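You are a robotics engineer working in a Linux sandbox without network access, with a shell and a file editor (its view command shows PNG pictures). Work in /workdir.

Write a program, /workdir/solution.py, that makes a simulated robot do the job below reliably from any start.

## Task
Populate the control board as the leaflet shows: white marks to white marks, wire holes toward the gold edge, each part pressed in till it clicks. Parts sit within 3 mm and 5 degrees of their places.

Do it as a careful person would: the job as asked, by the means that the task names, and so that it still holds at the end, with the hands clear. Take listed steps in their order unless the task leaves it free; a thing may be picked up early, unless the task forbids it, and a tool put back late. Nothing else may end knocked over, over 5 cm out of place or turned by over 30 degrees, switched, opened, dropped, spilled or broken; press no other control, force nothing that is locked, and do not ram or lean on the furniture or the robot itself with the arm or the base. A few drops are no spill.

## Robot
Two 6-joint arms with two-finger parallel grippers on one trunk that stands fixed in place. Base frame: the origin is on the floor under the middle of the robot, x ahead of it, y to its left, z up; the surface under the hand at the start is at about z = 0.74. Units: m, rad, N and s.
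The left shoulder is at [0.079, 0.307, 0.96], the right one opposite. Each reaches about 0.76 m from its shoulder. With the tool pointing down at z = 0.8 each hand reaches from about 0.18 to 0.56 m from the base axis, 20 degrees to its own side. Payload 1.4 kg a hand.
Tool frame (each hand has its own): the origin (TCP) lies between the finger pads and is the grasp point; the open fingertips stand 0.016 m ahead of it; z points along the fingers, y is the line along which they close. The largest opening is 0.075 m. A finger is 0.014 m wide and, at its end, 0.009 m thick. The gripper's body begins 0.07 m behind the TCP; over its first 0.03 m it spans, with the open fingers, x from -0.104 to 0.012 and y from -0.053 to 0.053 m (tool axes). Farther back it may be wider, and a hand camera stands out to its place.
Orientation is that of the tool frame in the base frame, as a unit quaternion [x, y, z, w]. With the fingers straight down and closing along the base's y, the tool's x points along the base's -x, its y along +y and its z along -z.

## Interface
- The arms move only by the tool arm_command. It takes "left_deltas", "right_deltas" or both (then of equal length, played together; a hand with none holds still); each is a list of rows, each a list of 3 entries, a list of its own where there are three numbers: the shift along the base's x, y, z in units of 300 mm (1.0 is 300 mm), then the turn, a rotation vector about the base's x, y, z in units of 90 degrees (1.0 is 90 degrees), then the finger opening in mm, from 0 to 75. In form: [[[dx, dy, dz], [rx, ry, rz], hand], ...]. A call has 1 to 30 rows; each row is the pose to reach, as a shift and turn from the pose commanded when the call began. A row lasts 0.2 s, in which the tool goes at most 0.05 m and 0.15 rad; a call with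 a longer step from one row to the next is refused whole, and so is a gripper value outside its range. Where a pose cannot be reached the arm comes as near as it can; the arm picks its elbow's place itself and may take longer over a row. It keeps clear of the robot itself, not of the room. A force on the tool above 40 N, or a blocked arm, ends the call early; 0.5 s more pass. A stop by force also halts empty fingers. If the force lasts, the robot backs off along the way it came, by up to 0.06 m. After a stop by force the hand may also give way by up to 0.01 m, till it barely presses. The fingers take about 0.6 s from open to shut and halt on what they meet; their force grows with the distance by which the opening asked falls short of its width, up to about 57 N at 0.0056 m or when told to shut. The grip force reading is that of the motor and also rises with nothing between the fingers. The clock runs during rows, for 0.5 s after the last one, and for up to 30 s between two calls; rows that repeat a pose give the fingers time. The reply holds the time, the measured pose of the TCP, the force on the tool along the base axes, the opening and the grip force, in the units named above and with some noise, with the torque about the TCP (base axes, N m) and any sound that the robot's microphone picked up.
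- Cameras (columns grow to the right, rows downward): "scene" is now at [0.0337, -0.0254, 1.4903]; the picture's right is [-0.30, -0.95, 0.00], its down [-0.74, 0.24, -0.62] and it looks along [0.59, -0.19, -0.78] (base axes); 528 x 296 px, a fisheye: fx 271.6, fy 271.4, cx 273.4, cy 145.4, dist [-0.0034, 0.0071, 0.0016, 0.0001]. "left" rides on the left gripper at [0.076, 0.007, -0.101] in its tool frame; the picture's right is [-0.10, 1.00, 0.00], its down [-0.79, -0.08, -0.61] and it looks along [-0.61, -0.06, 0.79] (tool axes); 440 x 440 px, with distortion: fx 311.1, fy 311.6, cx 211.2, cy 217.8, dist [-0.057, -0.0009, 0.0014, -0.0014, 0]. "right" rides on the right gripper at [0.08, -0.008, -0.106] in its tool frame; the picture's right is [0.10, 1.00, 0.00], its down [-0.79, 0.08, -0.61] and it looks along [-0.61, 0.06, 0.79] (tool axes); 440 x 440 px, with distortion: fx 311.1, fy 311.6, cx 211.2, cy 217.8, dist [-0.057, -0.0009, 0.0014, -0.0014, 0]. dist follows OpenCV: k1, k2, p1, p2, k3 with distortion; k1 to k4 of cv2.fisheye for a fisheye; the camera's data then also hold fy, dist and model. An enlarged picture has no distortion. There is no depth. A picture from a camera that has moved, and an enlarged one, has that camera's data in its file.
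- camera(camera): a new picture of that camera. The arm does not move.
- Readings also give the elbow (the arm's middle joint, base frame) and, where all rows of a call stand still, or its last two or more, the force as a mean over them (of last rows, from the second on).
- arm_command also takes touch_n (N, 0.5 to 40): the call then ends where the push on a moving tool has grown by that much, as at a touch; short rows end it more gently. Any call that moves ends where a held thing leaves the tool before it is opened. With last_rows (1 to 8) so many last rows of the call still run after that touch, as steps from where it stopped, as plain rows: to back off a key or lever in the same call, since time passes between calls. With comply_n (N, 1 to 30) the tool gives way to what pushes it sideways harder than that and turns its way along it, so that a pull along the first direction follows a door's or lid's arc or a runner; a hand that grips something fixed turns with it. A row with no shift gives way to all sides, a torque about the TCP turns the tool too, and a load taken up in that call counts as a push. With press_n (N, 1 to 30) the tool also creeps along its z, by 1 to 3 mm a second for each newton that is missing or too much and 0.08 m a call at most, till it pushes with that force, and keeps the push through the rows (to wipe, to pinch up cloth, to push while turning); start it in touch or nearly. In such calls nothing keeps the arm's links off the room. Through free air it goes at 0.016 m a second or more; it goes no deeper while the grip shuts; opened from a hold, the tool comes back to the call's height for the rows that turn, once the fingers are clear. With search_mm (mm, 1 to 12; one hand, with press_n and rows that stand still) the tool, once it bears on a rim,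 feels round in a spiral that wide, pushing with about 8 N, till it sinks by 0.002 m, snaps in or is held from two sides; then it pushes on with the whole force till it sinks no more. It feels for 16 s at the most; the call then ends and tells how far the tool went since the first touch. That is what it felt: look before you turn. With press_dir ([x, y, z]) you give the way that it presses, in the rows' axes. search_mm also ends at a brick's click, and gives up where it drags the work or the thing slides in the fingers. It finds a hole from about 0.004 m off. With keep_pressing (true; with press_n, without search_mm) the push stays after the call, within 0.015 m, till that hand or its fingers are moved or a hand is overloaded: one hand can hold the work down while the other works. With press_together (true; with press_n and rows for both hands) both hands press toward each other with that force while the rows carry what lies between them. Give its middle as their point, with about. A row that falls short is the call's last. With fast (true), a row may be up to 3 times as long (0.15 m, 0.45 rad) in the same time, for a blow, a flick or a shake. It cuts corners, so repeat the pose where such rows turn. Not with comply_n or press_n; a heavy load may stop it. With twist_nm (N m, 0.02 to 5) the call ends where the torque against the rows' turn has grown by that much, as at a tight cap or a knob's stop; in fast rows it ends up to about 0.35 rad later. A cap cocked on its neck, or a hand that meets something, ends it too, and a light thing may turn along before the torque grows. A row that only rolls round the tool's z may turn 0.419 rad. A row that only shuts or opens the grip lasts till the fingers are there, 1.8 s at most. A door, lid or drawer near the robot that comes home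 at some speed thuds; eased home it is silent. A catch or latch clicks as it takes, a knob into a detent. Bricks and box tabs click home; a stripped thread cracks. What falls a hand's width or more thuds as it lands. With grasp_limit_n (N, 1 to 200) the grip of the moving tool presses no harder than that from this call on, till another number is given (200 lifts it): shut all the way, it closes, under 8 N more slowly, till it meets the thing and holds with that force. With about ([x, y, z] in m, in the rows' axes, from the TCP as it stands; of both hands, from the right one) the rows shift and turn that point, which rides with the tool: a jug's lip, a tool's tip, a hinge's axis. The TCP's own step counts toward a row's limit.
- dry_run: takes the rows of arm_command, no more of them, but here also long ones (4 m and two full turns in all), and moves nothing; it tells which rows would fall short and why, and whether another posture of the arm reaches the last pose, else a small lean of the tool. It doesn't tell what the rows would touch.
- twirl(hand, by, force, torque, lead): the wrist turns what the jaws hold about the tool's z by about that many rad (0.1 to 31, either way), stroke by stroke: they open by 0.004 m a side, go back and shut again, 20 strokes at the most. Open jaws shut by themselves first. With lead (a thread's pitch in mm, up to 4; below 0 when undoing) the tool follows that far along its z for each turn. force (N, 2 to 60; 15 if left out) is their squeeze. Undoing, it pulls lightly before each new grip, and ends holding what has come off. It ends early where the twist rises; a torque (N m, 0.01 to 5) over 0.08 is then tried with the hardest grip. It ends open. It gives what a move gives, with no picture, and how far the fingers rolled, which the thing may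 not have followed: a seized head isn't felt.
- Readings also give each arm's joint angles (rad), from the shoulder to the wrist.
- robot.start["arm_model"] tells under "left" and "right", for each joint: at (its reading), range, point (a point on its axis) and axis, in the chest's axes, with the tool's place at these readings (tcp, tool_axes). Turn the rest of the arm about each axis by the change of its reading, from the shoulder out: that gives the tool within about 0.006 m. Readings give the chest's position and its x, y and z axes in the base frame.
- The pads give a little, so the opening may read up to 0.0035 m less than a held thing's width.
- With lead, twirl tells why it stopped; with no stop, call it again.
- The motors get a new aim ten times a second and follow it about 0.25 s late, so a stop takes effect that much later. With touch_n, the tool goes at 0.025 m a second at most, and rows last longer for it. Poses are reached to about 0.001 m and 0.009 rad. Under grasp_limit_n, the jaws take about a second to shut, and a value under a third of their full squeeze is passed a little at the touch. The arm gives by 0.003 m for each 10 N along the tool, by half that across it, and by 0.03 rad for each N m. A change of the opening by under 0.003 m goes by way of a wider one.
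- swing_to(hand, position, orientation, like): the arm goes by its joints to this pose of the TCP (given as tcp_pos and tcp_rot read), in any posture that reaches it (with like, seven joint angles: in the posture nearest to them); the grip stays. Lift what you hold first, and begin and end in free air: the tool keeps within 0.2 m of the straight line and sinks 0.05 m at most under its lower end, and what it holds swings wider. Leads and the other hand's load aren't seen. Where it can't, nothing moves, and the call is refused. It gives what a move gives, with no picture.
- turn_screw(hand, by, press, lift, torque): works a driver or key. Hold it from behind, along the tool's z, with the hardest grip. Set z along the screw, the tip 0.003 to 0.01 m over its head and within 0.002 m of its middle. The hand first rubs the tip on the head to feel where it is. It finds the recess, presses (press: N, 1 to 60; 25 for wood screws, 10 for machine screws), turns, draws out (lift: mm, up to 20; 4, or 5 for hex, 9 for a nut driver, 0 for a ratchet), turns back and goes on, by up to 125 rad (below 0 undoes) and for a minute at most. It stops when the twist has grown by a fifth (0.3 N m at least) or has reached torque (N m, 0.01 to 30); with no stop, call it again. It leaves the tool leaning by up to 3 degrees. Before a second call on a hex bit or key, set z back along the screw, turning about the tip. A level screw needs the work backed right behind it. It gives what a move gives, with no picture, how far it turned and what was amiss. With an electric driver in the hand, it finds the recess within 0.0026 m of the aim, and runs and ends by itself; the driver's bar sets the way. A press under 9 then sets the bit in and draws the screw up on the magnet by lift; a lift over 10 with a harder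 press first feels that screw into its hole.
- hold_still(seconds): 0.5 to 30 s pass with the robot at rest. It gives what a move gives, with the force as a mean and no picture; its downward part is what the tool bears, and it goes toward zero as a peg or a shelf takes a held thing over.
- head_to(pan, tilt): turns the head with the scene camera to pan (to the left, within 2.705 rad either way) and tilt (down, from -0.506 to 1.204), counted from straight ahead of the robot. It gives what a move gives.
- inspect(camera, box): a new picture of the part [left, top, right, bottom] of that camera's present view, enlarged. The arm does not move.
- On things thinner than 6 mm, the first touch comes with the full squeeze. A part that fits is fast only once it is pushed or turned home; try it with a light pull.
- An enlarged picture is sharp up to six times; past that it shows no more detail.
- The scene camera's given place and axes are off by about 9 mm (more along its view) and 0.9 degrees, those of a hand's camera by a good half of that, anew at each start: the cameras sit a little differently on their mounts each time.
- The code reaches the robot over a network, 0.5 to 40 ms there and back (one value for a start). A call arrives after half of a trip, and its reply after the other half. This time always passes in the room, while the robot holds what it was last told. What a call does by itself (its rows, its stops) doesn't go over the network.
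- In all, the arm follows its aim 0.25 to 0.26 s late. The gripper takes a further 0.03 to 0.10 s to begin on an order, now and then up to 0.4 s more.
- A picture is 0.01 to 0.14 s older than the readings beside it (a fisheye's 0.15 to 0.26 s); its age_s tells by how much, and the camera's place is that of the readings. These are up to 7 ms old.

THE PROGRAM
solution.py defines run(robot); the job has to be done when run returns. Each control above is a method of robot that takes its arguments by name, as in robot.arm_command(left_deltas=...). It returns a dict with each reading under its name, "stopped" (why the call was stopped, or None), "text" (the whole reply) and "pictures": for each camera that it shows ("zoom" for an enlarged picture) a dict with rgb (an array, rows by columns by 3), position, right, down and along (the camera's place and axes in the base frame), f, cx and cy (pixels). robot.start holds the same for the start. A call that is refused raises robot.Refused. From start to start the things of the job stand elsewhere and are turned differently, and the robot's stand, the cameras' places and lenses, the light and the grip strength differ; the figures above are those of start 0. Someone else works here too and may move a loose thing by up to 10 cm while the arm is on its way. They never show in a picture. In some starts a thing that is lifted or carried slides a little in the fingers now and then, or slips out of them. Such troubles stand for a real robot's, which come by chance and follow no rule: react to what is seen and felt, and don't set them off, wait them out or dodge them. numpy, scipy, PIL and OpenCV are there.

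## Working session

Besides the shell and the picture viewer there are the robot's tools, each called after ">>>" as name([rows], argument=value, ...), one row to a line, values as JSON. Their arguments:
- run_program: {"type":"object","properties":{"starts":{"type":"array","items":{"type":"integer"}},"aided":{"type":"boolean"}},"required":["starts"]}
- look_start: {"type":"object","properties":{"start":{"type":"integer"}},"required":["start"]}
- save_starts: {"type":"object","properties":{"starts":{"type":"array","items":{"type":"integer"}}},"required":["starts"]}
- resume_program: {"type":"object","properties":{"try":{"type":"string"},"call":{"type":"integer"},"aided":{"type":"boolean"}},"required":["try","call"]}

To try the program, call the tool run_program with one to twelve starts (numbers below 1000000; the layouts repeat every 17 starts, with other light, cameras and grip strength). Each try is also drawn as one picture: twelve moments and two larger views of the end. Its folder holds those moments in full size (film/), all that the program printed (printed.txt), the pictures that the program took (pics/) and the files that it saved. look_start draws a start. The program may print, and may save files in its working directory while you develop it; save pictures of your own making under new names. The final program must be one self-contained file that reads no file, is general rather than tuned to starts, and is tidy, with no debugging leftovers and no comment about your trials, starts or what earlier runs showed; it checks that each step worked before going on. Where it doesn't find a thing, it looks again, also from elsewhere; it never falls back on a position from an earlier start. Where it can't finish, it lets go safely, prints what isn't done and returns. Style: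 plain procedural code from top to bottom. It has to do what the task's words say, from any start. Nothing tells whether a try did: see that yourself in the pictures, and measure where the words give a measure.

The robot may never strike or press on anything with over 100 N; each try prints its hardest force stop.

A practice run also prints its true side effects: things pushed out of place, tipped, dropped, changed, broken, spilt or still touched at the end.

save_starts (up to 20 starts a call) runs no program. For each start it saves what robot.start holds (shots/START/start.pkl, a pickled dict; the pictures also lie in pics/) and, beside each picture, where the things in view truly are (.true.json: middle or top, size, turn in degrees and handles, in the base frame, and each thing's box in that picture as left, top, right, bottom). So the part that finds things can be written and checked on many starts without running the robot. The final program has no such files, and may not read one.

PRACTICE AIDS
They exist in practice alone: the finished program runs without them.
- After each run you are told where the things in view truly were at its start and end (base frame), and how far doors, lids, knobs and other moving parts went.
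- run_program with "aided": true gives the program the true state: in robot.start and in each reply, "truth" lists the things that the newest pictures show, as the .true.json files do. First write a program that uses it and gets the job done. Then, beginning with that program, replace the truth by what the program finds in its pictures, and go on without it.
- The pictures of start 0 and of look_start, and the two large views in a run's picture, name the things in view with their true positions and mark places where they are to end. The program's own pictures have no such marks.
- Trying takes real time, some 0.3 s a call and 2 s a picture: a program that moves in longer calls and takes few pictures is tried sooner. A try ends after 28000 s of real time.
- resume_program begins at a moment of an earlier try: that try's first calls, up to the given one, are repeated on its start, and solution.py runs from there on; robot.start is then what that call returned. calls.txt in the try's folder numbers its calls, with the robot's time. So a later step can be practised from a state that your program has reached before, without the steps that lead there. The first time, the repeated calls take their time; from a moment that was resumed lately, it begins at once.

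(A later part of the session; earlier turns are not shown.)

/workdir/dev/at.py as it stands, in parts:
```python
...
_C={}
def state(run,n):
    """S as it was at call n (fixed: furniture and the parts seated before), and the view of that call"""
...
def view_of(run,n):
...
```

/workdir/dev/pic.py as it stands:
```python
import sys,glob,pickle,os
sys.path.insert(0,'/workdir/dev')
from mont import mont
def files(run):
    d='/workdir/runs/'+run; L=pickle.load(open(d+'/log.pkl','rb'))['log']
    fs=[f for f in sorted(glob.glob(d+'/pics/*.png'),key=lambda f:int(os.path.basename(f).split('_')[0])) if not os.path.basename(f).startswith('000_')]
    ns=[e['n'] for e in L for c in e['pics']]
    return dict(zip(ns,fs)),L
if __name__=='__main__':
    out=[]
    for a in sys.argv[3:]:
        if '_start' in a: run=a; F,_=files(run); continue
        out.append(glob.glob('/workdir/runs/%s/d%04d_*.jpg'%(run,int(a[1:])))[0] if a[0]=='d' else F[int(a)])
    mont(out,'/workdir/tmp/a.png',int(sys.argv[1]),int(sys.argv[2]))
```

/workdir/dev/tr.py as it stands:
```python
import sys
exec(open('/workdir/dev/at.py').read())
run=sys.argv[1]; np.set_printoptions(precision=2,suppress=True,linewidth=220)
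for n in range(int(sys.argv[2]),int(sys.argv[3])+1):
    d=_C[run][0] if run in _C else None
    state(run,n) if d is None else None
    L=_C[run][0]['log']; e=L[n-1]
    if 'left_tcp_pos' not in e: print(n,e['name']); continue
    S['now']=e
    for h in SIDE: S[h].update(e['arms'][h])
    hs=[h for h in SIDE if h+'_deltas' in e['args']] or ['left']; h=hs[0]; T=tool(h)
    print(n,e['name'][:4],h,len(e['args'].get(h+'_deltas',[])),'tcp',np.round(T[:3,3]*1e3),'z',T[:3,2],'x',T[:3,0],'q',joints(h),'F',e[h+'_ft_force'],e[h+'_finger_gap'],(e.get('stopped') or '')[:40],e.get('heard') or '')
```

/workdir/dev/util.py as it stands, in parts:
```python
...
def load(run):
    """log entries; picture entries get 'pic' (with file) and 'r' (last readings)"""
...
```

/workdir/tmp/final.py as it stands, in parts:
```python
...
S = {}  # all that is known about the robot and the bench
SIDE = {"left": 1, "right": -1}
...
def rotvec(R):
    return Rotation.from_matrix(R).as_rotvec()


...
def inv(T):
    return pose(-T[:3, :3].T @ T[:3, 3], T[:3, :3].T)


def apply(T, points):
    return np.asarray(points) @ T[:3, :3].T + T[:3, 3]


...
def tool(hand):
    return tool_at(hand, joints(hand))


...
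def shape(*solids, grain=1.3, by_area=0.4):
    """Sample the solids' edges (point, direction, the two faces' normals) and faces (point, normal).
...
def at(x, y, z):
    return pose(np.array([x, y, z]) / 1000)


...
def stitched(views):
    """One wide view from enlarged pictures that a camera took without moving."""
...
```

View /workdir/tmp/a.png

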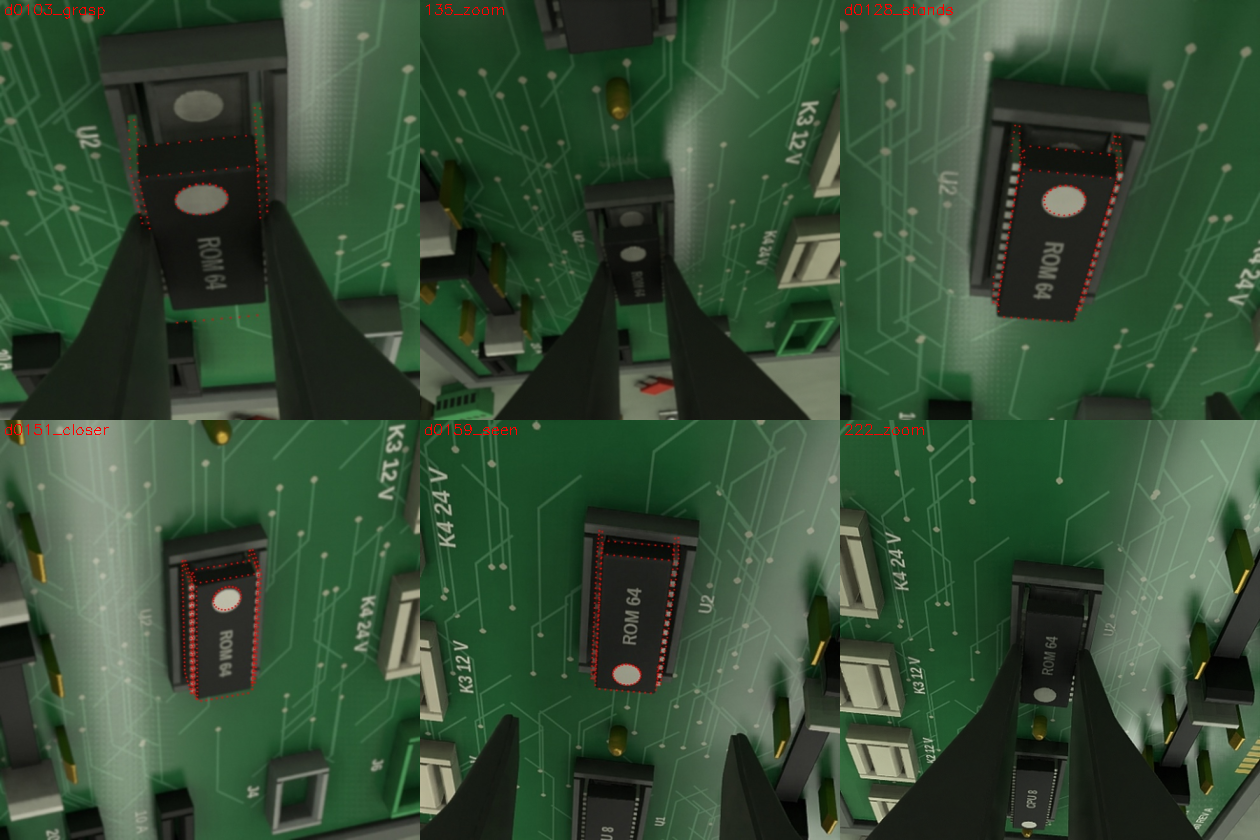

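```bash
cd /workdir; cut -c1-170 runs/042_start111/dbg.txt | awk '/===== red/{c++} c>=1' | grep -v dragged | head -60; grep -n "=====" runs/042_start111/dbg.txt | tr '\n' ' '
```

```text
466 ===== red fuse
467 choice right cost=4.54 tilt=-35.00 width=19.00 at=[   0.3 -199.2  -13.2]
470 seen red fuse score=0.85 shift=[-3.   4.3 -4.3] yaw=0.23
472 down miss=[-1.4  3.4 -2.  -0.5 -0.2 -2.8] height=0.60 spare=10
473 shut gap=17.60 width=19.00
475 grasp score=0.68 change=[-2.1  9.4  4.9 -0.2 -0.2  0.3]
478 set down cost=4.28 at=[ -99.8 -441.5    1.1] miss=[-2.6  2.3  3.2 -0.8  0.4 -2.9]
480 layover (np.int64(213), np.int64(0), np.int64(0))
481 choice right cost=1.00 tilt=15.00 width=19.00 at=[-100.  -440.   -13.3]
484 seen red fuse score=0.84 shift=[-4.3  7.3 -0.9] yaw=4.75
487 down miss=[ 3.9  5.1 -1.3 -1.   0.4 -2. ] height=0.60 spare=10
488 shut gap=0.00 width=19.00
499 survey []
505 closer red fuse score=0.90 at=[-100.  -439.6  -13.2] up=[-1.  -0.  -0.1] fallen=False
506 choice right cost=4.50 tilt=15.00 width=19.00 at=[-100.  -439.6  -13.2]
509 seen red fuse score=0.86 shift=[-4.8  7.  -0.4] yaw=0.39
511 down miss=[ 2.7  5.4 -5.5 -0.2 -1.4 -2.4] height=0.60 spare=10
512 shut gap=0.00 width=19.00
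523    fallen red fuse score=0.91 share=0.97 at=[-100.  -439.2  -13.1]
523 survey []
529 closer red fuse score=0.90 at=[-100.  -439.6  -13.2] up=[-1.   0.1 -0.1] fallen=False
530 choice right cost=8.00 tilt=15.00 width=19.00 at=[-100.  -439.6  -13.2]
533 seen red fuse score=0.85 shift=[-4.8  7.1 -0.4] yaw=1.40
535 down miss=[ 5.8  5.3 -0.7 -1.3  1.5 -3. ] height=0.60 spare=10
536 shut gap=0.10 width=19.00
547    fallen red fuse score=0.91 share=0.97 at=[-100.  -439.3  -13.2]
547 survey []
553 closer red fuse score=0.91 at=[-100.  -439.6  -13.2] up=[-1.  -0.  -0.1] fallen=False
555 drag right after=1.24 cost=0.00 shift=[-6.  10.4  0. ] climb=0.00
558 seen red fuse score=0.82 shift=[-9.   2.6 -0.5] yaw=0.46
559 choice right cost=6.55 tilt=30.00 width=19.00 at=[-109.  -437.   -13.2]
562 seen red fuse score=0.88 shift=[ 3.5  2.1 -0.9] yaw=-1.22
568 down miss=[ 7.   6.8  0.3 -2.8  2.  -3.2] height=2.56 spare=4
570 down again miss=[-0.7 -3.8 -2.7  0.3 -0.5  2.4]
571 shut gap=0.00 width=19.00
582    fallen red fuse score=0.91 share=0.97 at=[-100.1 -439.2  -13.1]
582 survey []
588 closer red fuse score=0.90 at=[-100.  -439.6  -13.2] up=[-1.  -0.1 -0.1] fallen=False
590 drag right after=1.24 cost=0.00 shift=[ 2.1 11.8  0. ] climb=0.00
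593 seen red fuse score=0.80 shift=[-9.8  1.9 -0.1] yaw=0.37
594 choice right cost=6.51 tilt=25.00 width=19.00 at=[-109.8 -437.7  -13.2]
597 seen red fuse score=0.85 shift=[ 4.   2.7 -0.7] yaw=-1.02
599 down miss=[ 3.   7.  -4.6 -1.2  0.7 -1.3] height=2.56 spare=10
601 down again miss=[-1.5 -6.1 -1.6  0.9 -0.1  1.7]
602 shut gap=0.00 width=19.00
613    fallen red fuse score=0.91 share=0.97 at=[-100.1 -439.3  -13.1]
613 survey []
619 closer red fuse score=0.90 at=[-100.  -439.6  -13.2] up=[-1.  -0.  -0.1] fallen=False
621 drag right after=1.24 cost=0.00 shift=[ 2.1 11.8  0. ] climb=0.00
624 seen red fuse score=0.79 shift=[-10.    2.3  -0.2] yaw=0.85
626 drag right after=1.24 cost=0.00 shift=[-9.2  7.7  0. ] climb=0.00
629 seen red fuse score=0.82 shift=[ 0.1 -0.8 -0.3] yaw=-0.38
646    fallen red fuse score=0.91 share=0.97 at=[-100.1 -439.3  -13.1]
646 survey []
652 closer red fuse score=0.91 at=[-100.  -439.6  -13.2] up=[-1.  -0.1 -0.1] fallen=False
654 drag right after=1.24 cost=0.00 shift=[ 6.  10.4  0. ] climb=0.00
657 seen red fuse score=0.80 shift=[-8.5  3.  -0.7] yaw=0.87
659 drag right after=1.48 cost=0.00 shift=[22.6  8.2  0. ] climb=0.00
662 seen red fuse score=0.82 shift=[-0.8 -1.4 -0.6] yaw=-0.44
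684 survey []
3:60 ===== long chip 18:92 ===== short chip 57:197 ===== capacitor 77:236 ===== capacitor 99:279 ===== capacitor 119:319 ===== black relay 131:342 ===== orange relay 147:373 ===== orange relay 166:416 ===== black relay 188:466 ===== red fuse 
```

```bash
cd /workdir; cut -c1-170 runs/042_start111/dbg.txt | sed -n 99,188p; cat tmp/t4.py | head -40
```

```text
279 ===== capacitor
280 choice right cost=3.87 tilt=35.00 width=18.00 at=[  40.1 -229.7   11.1]
284 seen capacitor score=0.83 shift=[-0.9  3.2 -2.2] yaw=0
286 down miss=[ 4.2 -0.3  1.6 -1.3  0.3 -1. ] height=18.60 spare=10
287 shut gap=15.80 width=18.00
292 set down cost=4.92 at=[-109.8  194.3   -2.9] miss=[ 6.1 -5.9  1.2  1.8  1.   1.9]
294 layover (np.int64(10), np.int64(0), np.int64(12))
295 choice right cost=1.28 tilt=-35.00 width=18.00 at=[-100.   200.    -6.9]
298 seen capacitor score=0.85 shift=[8.8 3.1 0.3] yaw=1.21
299 choice right cost=1.28 tilt=-35.00 width=18.00 at=[-91.2 203.1  -6.9]
302 seen capacitor score=0.84 shift=[ 0.8 -0.6  0.4] yaw=-0.00
304 down miss=[-7.7  2.1  4.9  0.5 -1.1 -0.7] height=6.10 spare=10
305 shut gap=16.20 width=18.00
309 grasp score=0.77 change=[ 1.7 -3.  -0.2  1.  -0.1 -2.1]
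314 entered miss=[-1.   0.  11.3] tilt=-34.83
315 pressed force=5 miss=[-6.6 -3.6 -0.2 -0.4 -0.9  4.1] felt=[-0.1 -0.7  5.6]
316       ! snap None []
316 pressed force=12 miss=[-14.2  -0.4  -1.6  -0.7  -2.   -2. ] felt=[ 0.5  0.2 14. ]
317 eased miss=[-5.7 -3.3  1.1 -0.1 -0.1 -0.5] felt=[0.1 0.9 0.9]
319 left clicked=True
319 ===== black relay
322 choice left cost=0.47 tilt=-25.03 width=28.00 at=[-32.9 266.7  -1.3]
325 seen black relay score=0.88 shift=[ 1.7  0.2 -1.9] yaw=-0.82
327 down miss=[ 0.6 -3.7 -0.5 -0.7 -0.1 -0.2] height=13.50 spare=10
328 shut gap=26.90 width=28.00
332 grasp score=0.77 change=[ 6.9 35.3 -3.8  0.3 -0.3 -0.5]
337 entered miss=[ 0.9 -0.   5. ] tilt=-27.02
338 pressed force=5 miss=[ 2.2 -7.2  0.   0.2 -0.8  3.4] felt=[-1.1  1.4  6.2]
339       ! snap None []
339 pressed force=12 miss=[ 1.8 -0.2 -1.5 -1.2 -0.6 -2.6] felt=[ 1.   0.1 13.1]
340 eased miss=[  2.4 -10.7   0.8   1.1  -0.8   0.8] felt=[-2.   1.7  1.5]
342 left clicked=True
342 ===== orange relay
343 choice left cost=0.67 tilt=-30.03 width=28.00 at=[ 55.1 376.4  -1.3]
346 seen orange relay score=0.90 shift=[ 0.1 11.3  3. ] yaw=0.90
347 choice left cost=0.67 tilt=-30.03 width=28.00 at=[ 55.2 387.7  -1.3]
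350 seen orange relay score=0.91 shift=[ 0.  -0.1  3.4] yaw=-0.03
352 down miss=[-2.5  1.8  5.5 -0.5  1.2 -0.5] height=13.51 spare=10
353 shut gap=26.40 width=28.00
357 grasp score=0.80 change=[ 1.  -2.4 -4.3  1.   0.  -1.6]
362 entered miss=[ 0.1 -1.5  4.9] tilt=-29.86
367 entered miss=[-0.1 -0.9  5. ] tilt=-29.86
368 pressed force=5 miss=[-2.4  2.3 -0.5 -0.6  0.5  2.8] felt=[-2.2  0.8  6.2]
369 pressed force=12 miss=[-0.7  8.3 -3.2 -2.4  0.  -0.6] felt=[-0.4 -0.8 13.3]
370       ! snap None []
370 pressed force=19 miss=[ 1.6 13.8 -3.4 -4.1  1.  -4.4] felt=[-1.9  0.1 19. ]
371 eased miss=[-4.5 -2.   0.8 -0.6 -0.5  0.9] felt=[ 0.8 -0.2 -1.7]
373 left clicked=True
373 ===== orange relay
374 choice left cost=0.92 tilt=-35.05 width=28.00 at=[ 51.6 221.2  -1.3]
377 seen orange relay score=0.89 shift=[1. 9. 1.] yaw=-1.37
378 choice left cost=0.92 tilt=-35.05 width=28.00 at=[ 52.6 230.2  -1.3]
381 seen orange relay score=0.89 shift=[-0.1  0.1  1.5] yaw=-0.03
383 down miss=[-6.7  0.7 -2.9 -0.4 -1.  -0.1] height=10.96 spare=10
384 shut gap=26.60 width=28.00
388 grasp score=0.74 change=[ 14.9  24.4 -18.2   2.9   0.3  -2.4]
392 entered miss=[-1.2 -1.1  5.4] tilt=-36.39
396 entered miss=[-1.4 -1.7  5.9] tilt=-36.39
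399 entered miss=[-1.7 -2.   5. ] tilt=-36.39
404 entered miss=[2.  1.5 5.6] tilt=-36.39
409 entered miss=[-0.5 -0.6  4.9] tilt=-36.39
410 pressed force=5 miss=[ 4.5  9.9 -6.7 -2.4  0.   2.9] felt=[-0.9 -0.4  7.2]
411 pressed force=12 miss=[  4.1  15.  -12.6  -4.3  -0.8  -0.2] felt=[-0.5 -0.8 13. ]
412       ! snap stopped in row 4 (left hand): the arm was blocked; the commanded pose is now the measured one []
412 pressed force=19 miss=[-2.6 -0.5 -6.4 -1.7 -1.6  0.3] felt=[0.3 1.3 1.7]
413 eased miss=[-3.8 -0.5 -4.8 -1.7 -1.6  0.3] felt=[-0.7 -0.1  0.6]
416 left clicked=True
416 ===== black relay
417 choice left cost=5.09 tilt=-45.02 width=21.00 at=[174.8  82.1  -1.3]
420 seen black relay score=0.87 shift=[ 1.9  2.1 -1.4] yaw=-1.64
426 down miss=[ 2.2  8.6 -1.6 -3.   1.1 -4. ] height=13.51 spare=10
427 down again miss=[ 1.7  3.5 -2.3  0.2 -1.3 -0.7]
428 shut gap=20.00 width=21.00
433 set down cost=4.43 at=[-82.2 223.9  14.4] miss=[-11.3 -13.8  -4.8   2.2  -1.8   2.9]
435 layover (np.int64(7), np.int64(0), np.int64(1))
437 choice right cost=0.95 tilt=-35.00 width=28.00 at=[-80.  220.   -1.3]
441 seen black relay score=0.86 shift=[7.5 0.9 0.8] yaw=0.81
443 down miss=[-2.1 -6.1 -1.7  0.7  0.1 -0.4] height=10.95 spare=10
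444 shut gap=26.70 width=28.00
448 grasp score=0.82 change=[-6.2 14.4  7.2 -0.2 -0.3 -1.6]
453 entered miss=[ 2.2 -1.4  6.1] tilt=-35.82
455 entered miss=[ 0.5 -3.5  5.6] tilt=-35.82
460 entered miss=[-0.7  0.2  6.1] tilt=-35.82
461 pressed force=5 miss=[-3.3  8.1  3.3 -1.4  0.1  4.4] felt=[-2.5 -2.2  6. ]
462 pressed force=12 miss=[-5.5 15.8  4.5 -3.3 -0.5  0.4] felt=[-0.7 -0.4 12.5]
463       ! snap None []
463 pressed force=19 miss=[-11.1  28.8   4.6  -6.   -2.7  -5. ] felt=[-0.4 -0.2 21.6]
464 eased miss=[-5.5 12.6 -0.6 -0.9 -2.   0.5] felt=[2.4 2.3 1.3]
466 left clicked=True
466 ===== red fuse
exec(open('/workdir/dev/at.py').read())
import collections
C=collections.defaultdict(collections.Counter); big=[]
for d in sorted(glob.glob('/workdir/runs/0*_start*')):
    if not os.path.exists(d+'/log.pkl') or int(os.path.basename(d)[:3])<38: continue
    L=pickle.load(open(d+'/log.pkl','rb'))['log']; name=None
    lines=[l.split() for l in open(d+'/dbg.txt')]
    first=[int(w[0]) for w in lines if w[1]=='=====']
    for w in lines:
        if w[1]=='=====': name=' '.join(w[2:])
        if w[1]=='left':
            n=int(w[0]); e=L[n-1]
            for h in SIDE:
                if h+'_deltas' in e['args']: C[kind(name)][round(e['args'][h+'_deltas'][-1][2])]+=1
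    for n in range(first[0] if first else len(L),len(L)-1):
        for h in SIDE:
            A,B=L[n]['arms'][h],L[n+1]['arms'][h]
            if not np.allclose(A['base'],B['base']):
                S.clear(); S['now']=[x for x in L[:n+1] if 'left_tcp_pos' in x][-1]; S[h]=dict(A); a=tool(h)@A['mount']; S[h]=dict(B); b=tool(h)@B['mount']; p=tool(h)[:3,3]*[1,1,0]
                D=b@inv(a); big.append((norm(apply(D,p)-p)*1e3,norm(rotvec(D[:3,:3]))*1e3,os.path.basename(d),n))
for k,c in C.items(): print(k,sorted(c.items()))
big.sort(reverse=True); print(len(big),np.percentile([b[0] for b in big],[50,90,99]))
for b in big[:12]: print(round(b[0],1),round(b[1]),b[2:])
```

```bash
cd /workdir; cat > tmp/t6.py <<'E'
exec(open('/workdir/dev/at.py').read())
import sys
d='/workdir/runs/'+sys.argv[1]; L=pickle.load(open(d+'/log.pkl','rb'))['log']
for n in range(int(sys.argv[2]),int(sys.argv[3])):
    for h in SIDE:
        A,B=L[n]['arms'][h],L[n+1]['arms'][h]
        if not np.allclose(A['base'],B['base']):
            S.clear(); S['now']=[x for x in L[:n+1] if 'left_tcp_pos' in x][-1]; S[h]=dict(A); a=tool(h)@A['mount']; S[h]=dict(B); b=tool(h)@B['mount']; p=tool(h)[:3,3]*[1,1,0]
            D=b@inv(a); print(n+1,h,np.round((apply(D,p)-p)*1e3,1),np.round(rotvec(D[:3,:3])*1e3))
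E
python3 tmp/t6.py 042_start111 100 340; python3 dev/tr.py 042_start111 159 168 | cut -c1-170; cat src/40_room.py
```

```text
102 left [ 2.2  1.3 -0.4] [-2. -2.  3.]
108 left [-0.8 -0.6  0.3] [ 1.  1. -0.]
113 left [-0.8 -0.1 -1.3] [1. 2. 1.]
127 left [1.3 1.  0.6] [ 0. -2.  0.]
143 right [ 1.4 -2.6  0.6] [ 2.  1. -6.]
150 left [ 1.2 -0.3  1.1] [-3. -2.  1.]
158 right [-0.3  0.3 -0.3] [-0.  1.  2.]
166 right [ 0.2  2.6 -2.2] [21. -0. -3.]
180 right [-1.7  1.8 -0.2] [-1.  2.  7.]
189 right [-0.3  0.2 -0.7] [-3. -1.  3.]
192 right [-0.3 -0.3  0.7] [ 1. -0. -2.]
226 right [ 0.8  0.9 -0.1] [ 0. -1. -1.]
231 right [ 1.4 -1.1  0.2] [ 2. -0. -3.]
266 right [-1.2  3.9  0. ] [1. 1. 2.]
308 right [ 0.5  0.2 -0.1] [ 1. -3. -0.]
314 right [ 0.2 -0.   0.2] [ 0. -0. -2.]
331 left [-0.9  6.3 -1.3] [16.  2. -4.]
337 left [0.5 0.7 1. ] [ 0. -2.  4.]
159 inspect
160 arm_ right 4 tcp [ -1. -28.  36.] z [ 0.05  0.28 -0.96] x [ 0.03 -0.96 -0.28] q [ 0.52  0.97  1.13  0.9   1.36 -1.05] F [0.2, 0.6, 1.2] 0.026  
161 arm_ right 4 tcp [ -1. -28.  27.] z [ 0.04  0.28 -0.96] x [ 0.02 -0.96 -0.28] q [ 0.52  0.99  1.13  0.88  1.35 -1.05] F [-0.5, -0.5, 1.0] 0.026  
162 arm_ right 1 tcp [  1. -27.  27.] z [ 0.05  0.29 -0.96] x [ 0.03 -0.96 -0.28] q [ 0.52  0.99  1.13  0.87  1.36 -1.06] F [-1.5, -0.5, 2.1] 0.0146  
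163 arm_ right 4 tcp [  0. -27.  36.] z [ 0.04  0.28 -0.96] x [ 0.03 -0.96 -0.28] q [ 0.52  0.98  1.11  0.91  1.35 -1.06] F [0.5, -0.1, -2.9] 0.0146  
164 arm_ right 3 tcp [ -0. -28.  42.] z [ 0.04  0.28 -0.96] x [ 0.03 -0.96 -0.28] q [ 0.51  0.98  1.1   0.93  1.35 -1.06] F [0.3, 0.4, -3.2] 0.0146  
165 arm_ right 4 tcp [  0. -23.  44.] z [ 0.01  0.27 -0.96] x [ 0.01 -0.96 -0.27] q [ 0.52  1.02  0.99  1.02  1.35 -1.04] F [-0.5, -0.9, 0.6] 0.0146  
166 inspect
167 inspect
168 arm_ right 3 tcp [  1. -23.  33.] z [ 0.02  0.25 -0.97] x [ 0.02 -0.97 -0.25] q [ 0.53  1.05  0.98  1.02  1.4  -1.04] F [-3.3, -2.1, 0.1] 0.0146  


# ---------------------------------------------------------------- room for the gripper

MAP_CORNER, MAP_CELLS = np.array([-0.5, -0.85]), (1000, 1700)


def along(corners, step):
    corners = np.array(corners, float)
    return np.vstack([np.linspace(a, b, int(np.ceil(norm(b - a) / step)), endpoint=False)
                      for a, b in zip(corners, corners[1:])] + [corners[-1:]])


def gripper_points():
    """Points on the gripper: x, y, z with the fingers shut, the finger they ride on, and which swollen map they use."""
    tips = [(x, y * s, z, s, 0) for x, z in along([(6.5, -12), (6.5, 15.5), (-7.5, 15.5), (-36, 1)], 4.7)
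            for y in (1.5, 6.5, 11.5) for s in (1, -1)]
    roots = [(x, y * s, z, s, 1) for edge in ([(-40, -3), (-95, -48)], [(3, -20), (3, -70)]) for x, z in along(edge, 12)
             for y in (5, 8.5 - z / 6, 12 - z / 3) for s in (1, -1)]
    body = [(x, y, -70, 0, 3) for x in np.linspace(-97, 5, 6) for y in (-46, -23, 0, 23, 46)]
    camera = [(x, y, z, 0, 3) for x, z in ((25, -112), (45, -112), (70, -106), (90, -103), (99, -115), (90, -133)) for y in (-10, 10)]
    wrist = [(x, y, z, 0, 3) for z in (-120, -160, -200) for x, y in ((-80, 0), (-8, 0), (-44, 36), (-44, -36))]
    return np.array(tips + roots + body + camera + wrist) * [0.001, 0.001, 0.001, 1, 1]


GRIPPER = gripper_points()
SLACK = 0.035 * np.maximum(norm(GRIPPER[:, :3:2] - [0, 0.0155]) - 0.008, 0)


def map_heights(but=None):
    """Map the height of all that is known, but for one thing, swollen sideways by 2, 5, 8, ... mm."""
    heights = np.full(MAP_CELLS, -0.2, np.float32)
    heights[round((-0.152 - MAP_CORNER[0]) * 1000):] = TABLE
    things = S["fixed"] + S["loose"] + [{"name": name, "T": T} for name, T in [*SOCKETS.values(), ("trunk", S["base"])]]
    hulls = [apply(thing["T"], hull) for thing in things if thing is not but for hull in SHAPES[thing["name"]]["hulls"]]
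    for hull in sorted(hulls, key=lambda hull: hull[:, 2].max()):
        cells = cv2.convexHull(np.int32((hull[:, 1::-1] - MAP_CORNER[::-1]) * 16000))
        cv2.fillConvexPoly(heights, cells, hull[:, 2].max(), shift=4)
    maps = [cv2.dilate(heights, np.ones((3, 3)))]
    for _ in range(5):
        maps.append(cv2.dilate(maps[-1], cv2.getStructuringElement(cv2.MORPH_ELLIPSE, (7, 7))))
    S["heights"] = np.array(maps)


def height_under(points, swell):
    cells = np.int32((points[..., :2] - MAP_CORNER) * 1000 + 0.5)
    return S["heights"].take((swell * MAP_CELLS[0] + cells[..., 0]) * MAP_CELLS[1] + cells[..., 1], mode="clip")


def clearance(T, width, swell=0, slack=1):
    """How far the gripper at the poses T (n, 4, 4), with its fingers this far apart, stays over the bench."""
    local = np.c_[GRIPPER[:, :3], np.ones(len(GRIPPER)), GRIPPER[:, 3] / 2].astype(np.float32)
    frames = np.concatenate([T[:, :3], T[:, :3, 1:2] * np.reshape(width, (-1, 1, 1))], 2).astype(np.float32)
    points = local @ frames.transpose(0, 2, 1)
    return (points[..., 2] - slack * SLACK - height_under(points, GRIPPER[:, 4].astype(int) + swell)).min(1)


# ---------------------------------------------------------------- moving the arms

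STIFFNESS = np.array([80, 80, 80, 10, 10, 10])  # N m per rad


def play(q):
    """How far (rad) each motor's aim must be ahead of its joint to overcome the friction."""
    return np.array([2.7, 7.3 + 9 * np.sin(q[1]), 6.5, 3.7, 1.9, 3.6]) / 1000


def rows_to(hand, aims):
    """The rows that send the motors' aim through these joint angles; a turn may grow past half a circle."""
    start, spin, rows = forward(hand, S[hand]["aim"])[0], np.zeros(3), []
    for aim in aims:
        d = gap(start, forward(hand, aim)[0])
        spin = min(d[:3], d[:3] * (1 - 2 * np.pi / (norm(d[:3]) + 1e-9)), key=lambda other: norm(other - spin))
        rows.append([(d[3:] / 0.3).tolist(), (spin / (np.pi / 2)).tolist(), S[hand]["opening"]])
    return {hand + "_deltas": rows}


def command(hand, aims, **options):
    """Send the aim on its way; in a compliant call the robot adds no trim of its own. Tells whether it got through."""
    arm, rows = S[hand], []
    if not np.isfinite(aims).all():
        return False
    aims = np.clip(aims, LOW + 0.005, HIGH - 0.005)
    for a, b in zip([arm["aim"], *aims], aims):
        step = gap(forward(hand, a)[0], forward(hand, b)[0])
        rows += list(np.linspace(a, b, 2 + int(max(norm(step[:3]) / 0.135, norm(step[3:]) / 0.044)))[1:])
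    for first in range(0, len(rows), 25):
        reply = call("arm_command", **rows_to(hand, rows[first:first + 25]), comply_n=30, **options)
        if reply["stopped"] or "out of reach" in reply["text"]:
            arm["aim"] = joints(hand)
            return False
        arm["aim"] = rows[first:first + 25][-1]
    return True


def follow(hand, path, pace=0.032, free=True):
    """Lead the joints through these angles, ahead of them by their play; tells whether they got through.

    Unless the way is known to be free, the aim is remembered where it is, however far the arm stays behind it.
    """
    if not np.isfinite(path).all():
        return False
    arm, q = S[hand], along([joints(hand), *path], 0.02)
    poses = [forward(hand, angles)[0] for angles in q]
    steps = np.array([np.zeros(6)] + [gap(A, B) for A, B in zip(poses, poses[1:])])
    time = np.cumsum(np.maximum(norm(steps[:, :3]) / 0.105, norm(steps[:, 3:]) / pace)) + 1e-9
    rows = np.arange(1, time[-1] + 3.2)
    paces = np.cumsum(np.minimum(1, 0.4 * np.minimum(rows, rows[::-1] - 0.6)))
    way = np.clip((arm["aim"] - q[0]) / play(q[0]), -1, 1)
    aims, last, lead = [], q[0], arm["aim"] - q[0]
    for row, t in enumerate(paces / paces[-1] * time[-1]):
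        angles = np.array([np.interp(t, time, column) for column in q.T])
        moved = abs(angles - last) > 0.0011
        way, last = np.where(moved, np.sign(angles - last), way), np.where(moved, angles, last)
        lead = lead + (way * play(angles) - lead) * (0.7 if row + 1 < len(paces) else 1)
        aims.append(angles + lead)
    if not command(hand, aims):
        return False
    if free:
        now = joints(hand)
        arm["aim"] = now + np.where(abs(now - q[0]) > 0.003, lead, np.clip(arm["aim"] - now, -play(now), play(now)))
    return True


def lifted(hand, q, level):
    """The joint angles with the tool raised to at least this level: straight up if it can, or else by the shoulder."""
    T = tool_at(hand, q)
    rise = max(0, level - T[2, 3])
    if room(hand, raised(T, rise)) > 0.02:
        return joints_for(hand, raised(T, rise))
    return q - np.eye(6)[1] * rise / max(0.2, norm((T[:3, 3] - apply(S[hand]["base"], [0.06, 0.3 * SIDE[hand], 0]))[:2]))


def path_clearance(hand, q):
    poses = np.array([tool_at(hand, angles) for angles in along(q, 0.05)])
    least = clearance(poses, S[hand]["opening"] / 1000, 2).min()
    if S[hand]["held"]:
        corners = apply(inv(S[hand]["held"]["grasp"]), SHAPES[S[hand]["held"]["name"]]["corners"][::3])
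        points = corners @ poses[:, :3, :3].transpose(0, 2, 1) + poses[:, None, :3, 3]
        least = min(least, (points[..., 2] - height_under(points, 3)).min())
    return least


def travel(hand, T, margin=0.012):
    """Go to T by the lowest clear way: up, across and down; tells whether the tool got there."""
    for _ in range(3 if room(hand, T) > 0 else 0):
        ends, paths = [joints(hand), joints_for(hand, T)], []
        lowest = min(tool(hand)[2, 3], T[2, 3])
        for level in lowest + np.arange(0, 0.2, 0.015):
            for between in ([], [np.array([ends[0][0] / 2 + ends[1][0] / 2, 0.4, 1.8, 1.2, 1.57, ends[0][5] / 2 + ends[1][5] / 2])]):
                path = [lifted(hand, q, level) for q in [ends[0], *between, ends[1]]]
                paths.append((path_clearance(hand, path), path))
                if paths[-1][0] > margin:
                    break
            if paths[-1][0] > margin:
                break
        if follow(hand, [*max(paths, key=lambda path: path[0])[1], ends[1]]):
            return True
        if S[hand]["held"] and not holds(hand):
            break
    return False


def glide(hand, T, pace=0.015, free=True):
    """Go straight from where the tool is measured to T."""
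    start = tool(hand)
    return follow(hand, [joints_for(hand, nudge(start, share * gap(start, T))) for share in (0.25, 0.5, 0.75, 1)], pace, free)


def settle(hand, T, across=0.0007, upright=0.0015, tries=8):
    """Go to T, and try again while the tool is measured too far off it."""
    for ease in 1 + 0.08 * np.arange(tries):
        glide(hand, T)
        miss = gap(tool(hand), T) / ease
        if norm(miss[3:5]) < across and abs(miss[5]) < upright and norm(miss[:3]) < 0.02:
            return


def rise(hand, height):
    level = tool(hand)[2, 3] + height
    for _ in range(3):
        if tool(hand)[2, 3] < level - 0.006:
            glide(hand, tool_at(hand, lifted(hand, joints(hand), level)), 0.01)


def strain(hand, point, force):
    """How far (rad) the motors' aim must be ahead of the joints for the tool to push at this point with this force."""
    _, axes, points = forward(hand, joints(hand))
    return np.cross(axes, apply(inv(S[hand]["base"]), point) - points) @ force / STIFFNESS


def set_fingers(hand, millimetres, **options):
    S[hand]["opening"] = float(np.clip(millimetres, 0, 75))
    return command(hand, [S[hand]["aim"]], **options)


def holds(hand):
    """Whether the fingers still stand as far apart as the part is wide."""
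    held = S[hand]["held"]
    return bool(held) and -0.0045 < S["now"][hand + "_finger_gap"] - held["width"] < 0.0025


def push(hand, T, way, point, force):
    """Aim at T so that the tool, which goes this way, gets there while it exerts this force at the point."""
    lead = np.clip((joints_for(hand, pose(0.005 * way) @ T) - joints_for(hand, T)) / 0.002, -1, 1) * play(joints(hand))
    aim = joints_for(hand, T) + lead + strain(hand, point, force)
    return command(hand, [*np.linspace(S[hand]["aim"], aim, 4)[1:], aim])


def ease(hand):
    command(hand, np.linspace(S[hand]["aim"], joints(hand), 4)[1:])


def park(hand):
    """Take the arm aside, out of the other's way and out of the scene camera's view of the table."""
    side = SIDE[hand]
    q = backward(hand, pose([0.14, side * 0.56, 1.0]) @ turn(Z, side * 75) @ DOWN)
    if norm(joints(hand) - q) > 0.15:
        if "heights" in S:
            heights = S["heights"]
            map_heights()
            travel(hand, tool_at(hand, q))
            S["heights"] = heights
        else:
            follow(hand, [q])
```

```bash
cd /workdir; cut -c1-170 runs/042_start115/dbg.txt | awk '/===== cap/{c++} c>=2' | grep -v "survey \[\]" | grep -v elsewhere | head -70
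```

```text
186 ===== capacitor
187 choice right cost=3.42 tilt=40.01 width=18.00 at=[  40.5 -330.    11.1]
191 seen capacitor score=0.85 shift=[-1.3 -2.5 -0.2] yaw=0
193 down miss=[ 3.3  2.5  3.5 -1.2  1.3  1.6] height=15.87 spare=10
194 down again miss=[ 1.8 -2.7 -6.9  1.1 -0.8 -0.9]
195 shut gap=16.00 width=18.00
197       ! thud, thud stopped in row 23 (right hand): the held thing left the tool; the commanded pose is now the measured one []
199 left clicked=False
199 LOST
209    fallen green plug score=0.76 share=0.20 at=[-78.5  64.8  12.3]
209 survey [('green plug', 0.79)]
223 board ok=False
296 choice right cost=3.87 tilt=34.99 width=18.00 at=[  40.4 -279.9   11.1]
300 seen capacitor score=0.83 shift=[-0.9 -2.3 -0.2] yaw=0
302 down miss=[-4.7 -0.1  3.  -0.7 -0.7 -0. ] height=18.60 spare=10
303 shut gap=15.90 width=18.00
308 set down cost=5.15 at=[ 151.4 -120.     4.9] miss=[-1.5  1.3 -3.  -0.4 -0.6 -1.3]
310 layover (np.int64(9), np.int64(1), np.int64(23))
311 choice right cost=1.28 tilt=-35.00 width=18.00 at=[ 160.  -120.    -6.9]
314 seen capacitor score=0.79 shift=[ 4.3  2.7 -1.3] yaw=-0.79
317 down miss=[ 3.4 -0.9 -4.5  0.9  0.8  0.8] height=6.10 spare=10
318 shut gap=16.30 width=18.00
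322 grasp score=0.67 change=[ -0.7 -11.4  -1.6   1.3  -0.3  -2.2]
326 entered miss=[-1.2 -1.9 10.9] tilt=-34.35
327 pressed force=5 miss=[-9.1 -5.3  0.5  0.2 -2.   4.4] felt=[-1.6 -0.9  5.6]
328 pressed force=12 miss=[-15.1  -4.1  -2.1  -0.2  -2.9   0.1] felt=[-0.4  0.1 13. ]
329 eased miss=[-1.2 -5.6 -0.3  0.3  0.1  3.9] felt=[ 0.4 -1.6  0.2]
332 wiggle travel=2.70
333 pressed force=5 miss=[-5.9 -5.4 -2.8  0.1 -2.1  1.5] felt=[0.4 0.2 8.3]
334 pressed force=12 miss=[-10.   -0.3   0.2  -0.9  -2.8  -0.2] felt=[ 0.3 -0.8 14.5]
335 eased miss=[ 1.  -0.8  1.6 -0.5 -0.3  3.1] felt=[-0.3  0.2  0.9]
341 stands score=0.85 miss=[-0.2 -0.6  2.6] turned=38.19
341 thumb cost=0.18 tilt=10.00
347 pressed force=5 miss=[-3.6  3.4 -2.3 -0.3 -1.9  0.9] felt=[-1.9 -4.7  5. ]
348       ! snap None []
348 pressed force=12 miss=[-7.3  5.1  1.6 -2.5 -1.8 -2.1] felt=[-1.2 -2.  11.5]
349 eased miss=[-7.3 -4.7  2.5 -1.8 -1.1  1.9] felt=[1.9 3.2 0.4]
351 left clicked=True
351 ===== capacitor
351 no choice 0
361    fallen green plug score=0.75 share=0.21 at=[-78.5  64.1  12.2]
361    fallen green plug score=0.76 share=0.49 at=[-72.9  18.   15.5]
361 survey [('green plug', 0.79)]
451 no choice 0
461    fallen green plug score=0.75 share=0.23 at=[-78.6  63.9  12.4]
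461    fallen green plug score=0.75 share=0.48 at=[-72.8  18.4  15.2]
461 survey [('green plug', 0.79)]
489 board ok=False
561 no choice 0
```

```bash
cd /workdir; python3 dev/tr.py 042_start115 193 200 | cut -c1-200; ls runs/042_start115/film; tail -30 runs/042_start115/calls.txt | cut -c1-100 | tail -3
```

```text
193 arm_ right 7 tcp [  38. -343.   22.] z [ 0.    0.65 -0.76] x [0.01 0.76 0.65] q [-0.17  0.83  1.83  0.63  0.88  1.41] F [-0.4, 0.5, 1.0] 0.0279  
194 arm_ right 3 tcp [  40. -345.   20.] z [ 0.01  0.64 -0.76] x [0.01 0.76 0.64] q [-0.18  0.84  1.83  0.61  0.88  1.42] F [-1.8, 2.4, 1.4] 0.0279  
195 arm_ right 1 tcp [  40. -345.   20.] z [ 0.01  0.64 -0.76] x [0.01 0.76 0.64] q [-0.18  0.84  1.82  0.62  0.88  1.41] F [-2.4, 0.6, 1.5] 0.016  
196 arm_ right 7 tcp [  42. -346.   64.] z [ 0.01  0.64 -0.77] x [0.01 0.77 0.64] q [-0.18  0.73  1.81  0.75  0.88  1.41] F [0.9, -0.4, -1.3] 0.016  
197 arm_ right 25 tcp [ -54. -237.   88.] z [-0.04  0.12 -0.99] x [-0.95 -0.3   0.  ] q [0.49 0.48 1.79 0.85 1.43 0.24] F [1.3, 1.2, -0.1] 0.0002 stopped in row 23 (right hand): the held thud, thud
198 arm_ right 1 tcp [ -55. -237.   88.] z [-0.04  0.12 -0.99] x [-0.95 -0.3   0.01] q [0.49 0.48 1.79 0.85 1.43 0.24] F [1.0, 0.5, -0.3] 0.0302  
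199 arm_ right 6 tcp [ -57. -239.  123.] z [-0.05  0.12 -0.99] x [-0.95 -0.3   0.02] q [0.49 0.43 1.72 0.99 1.43 0.24] F [0.2, 0.0, -1.3] 0.0302  
200 arm_ right 7 tcp [ -57. -238.  163.] z [-0.05  0.12 -0.99] x [-0.95 -0.3   0.01] q [0.49 0.38 1.62 1.13 1.43 0.24] F [-0.4, 0.0, -1.2] 0.0302  
00_0s.png
01_69s.png
02_95s.png
03_144s.png
04_190s.png
05_273s.png
06_338s.png
07_509s.png
08_642s.png
09_894s.png
10_1050s.png
11_1208s.png
561 1201.2 s inspect
562 1207.3 s arm_command
563 1208.4 s arm_command
```

View /workdir/runs/042_start115/film.png

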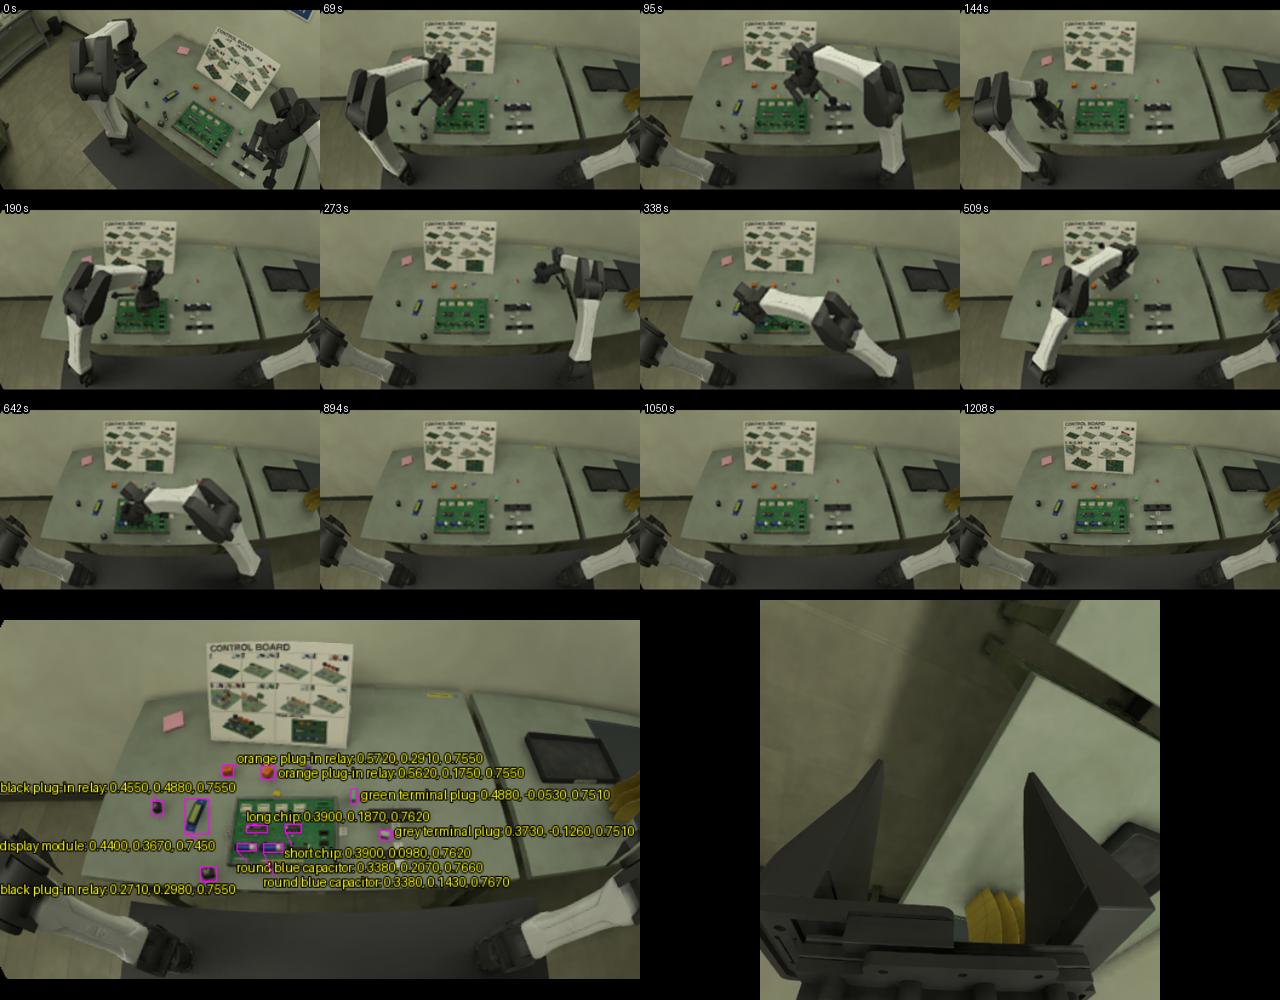

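```bash
cd /workdir; cat > tmp/t7.py <<'E'
exec(open('/workdir/dev/at.py').read())
run='042_start115'; state(run,209)
d,F,D=_C[run]
ns=[n for n in range(201,210) if n in F]; print(ns)
v=stitched([view_of(run,n) for n in ns[:8]]); print(v['rgb'].shape)
cv2.imwrite('/workdir/tmp/a.png',cv2.resize(v['rgb'],None,fx=1300/v['rgb'].shape[1],fy=1300/v['rgb'].shape[1],interpolation=cv2.INTER_AREA)[...,::-1])
E
python3 tmp/t7.py; grep -rl "thud" runs/0[34]*/dbg.txt | wc -l; grep -h -c "thud, thud" runs/0[34]*/dbg.txt | sort | uniq -c; grep "thud" runs/0[34]*/dbg.txt | cut -c1-150 | tail -40
```

```text
[202, 203, 204, 205, 206, 207, 208, 209]
(1063, 2174, 3)
4
     88 0
      1 1
runs/031_start11/dbg.txt:734       ! thud None []
runs/031_start3/dbg.txt:753       ! thud None []
runs/031_start6/dbg.txt:215       ! thud None []
runs/042_start115/dbg.txt:197       ! thud, thud stopped in row 23 (right hand): the held thing left the tool; the commanded pose is now the measured 
```

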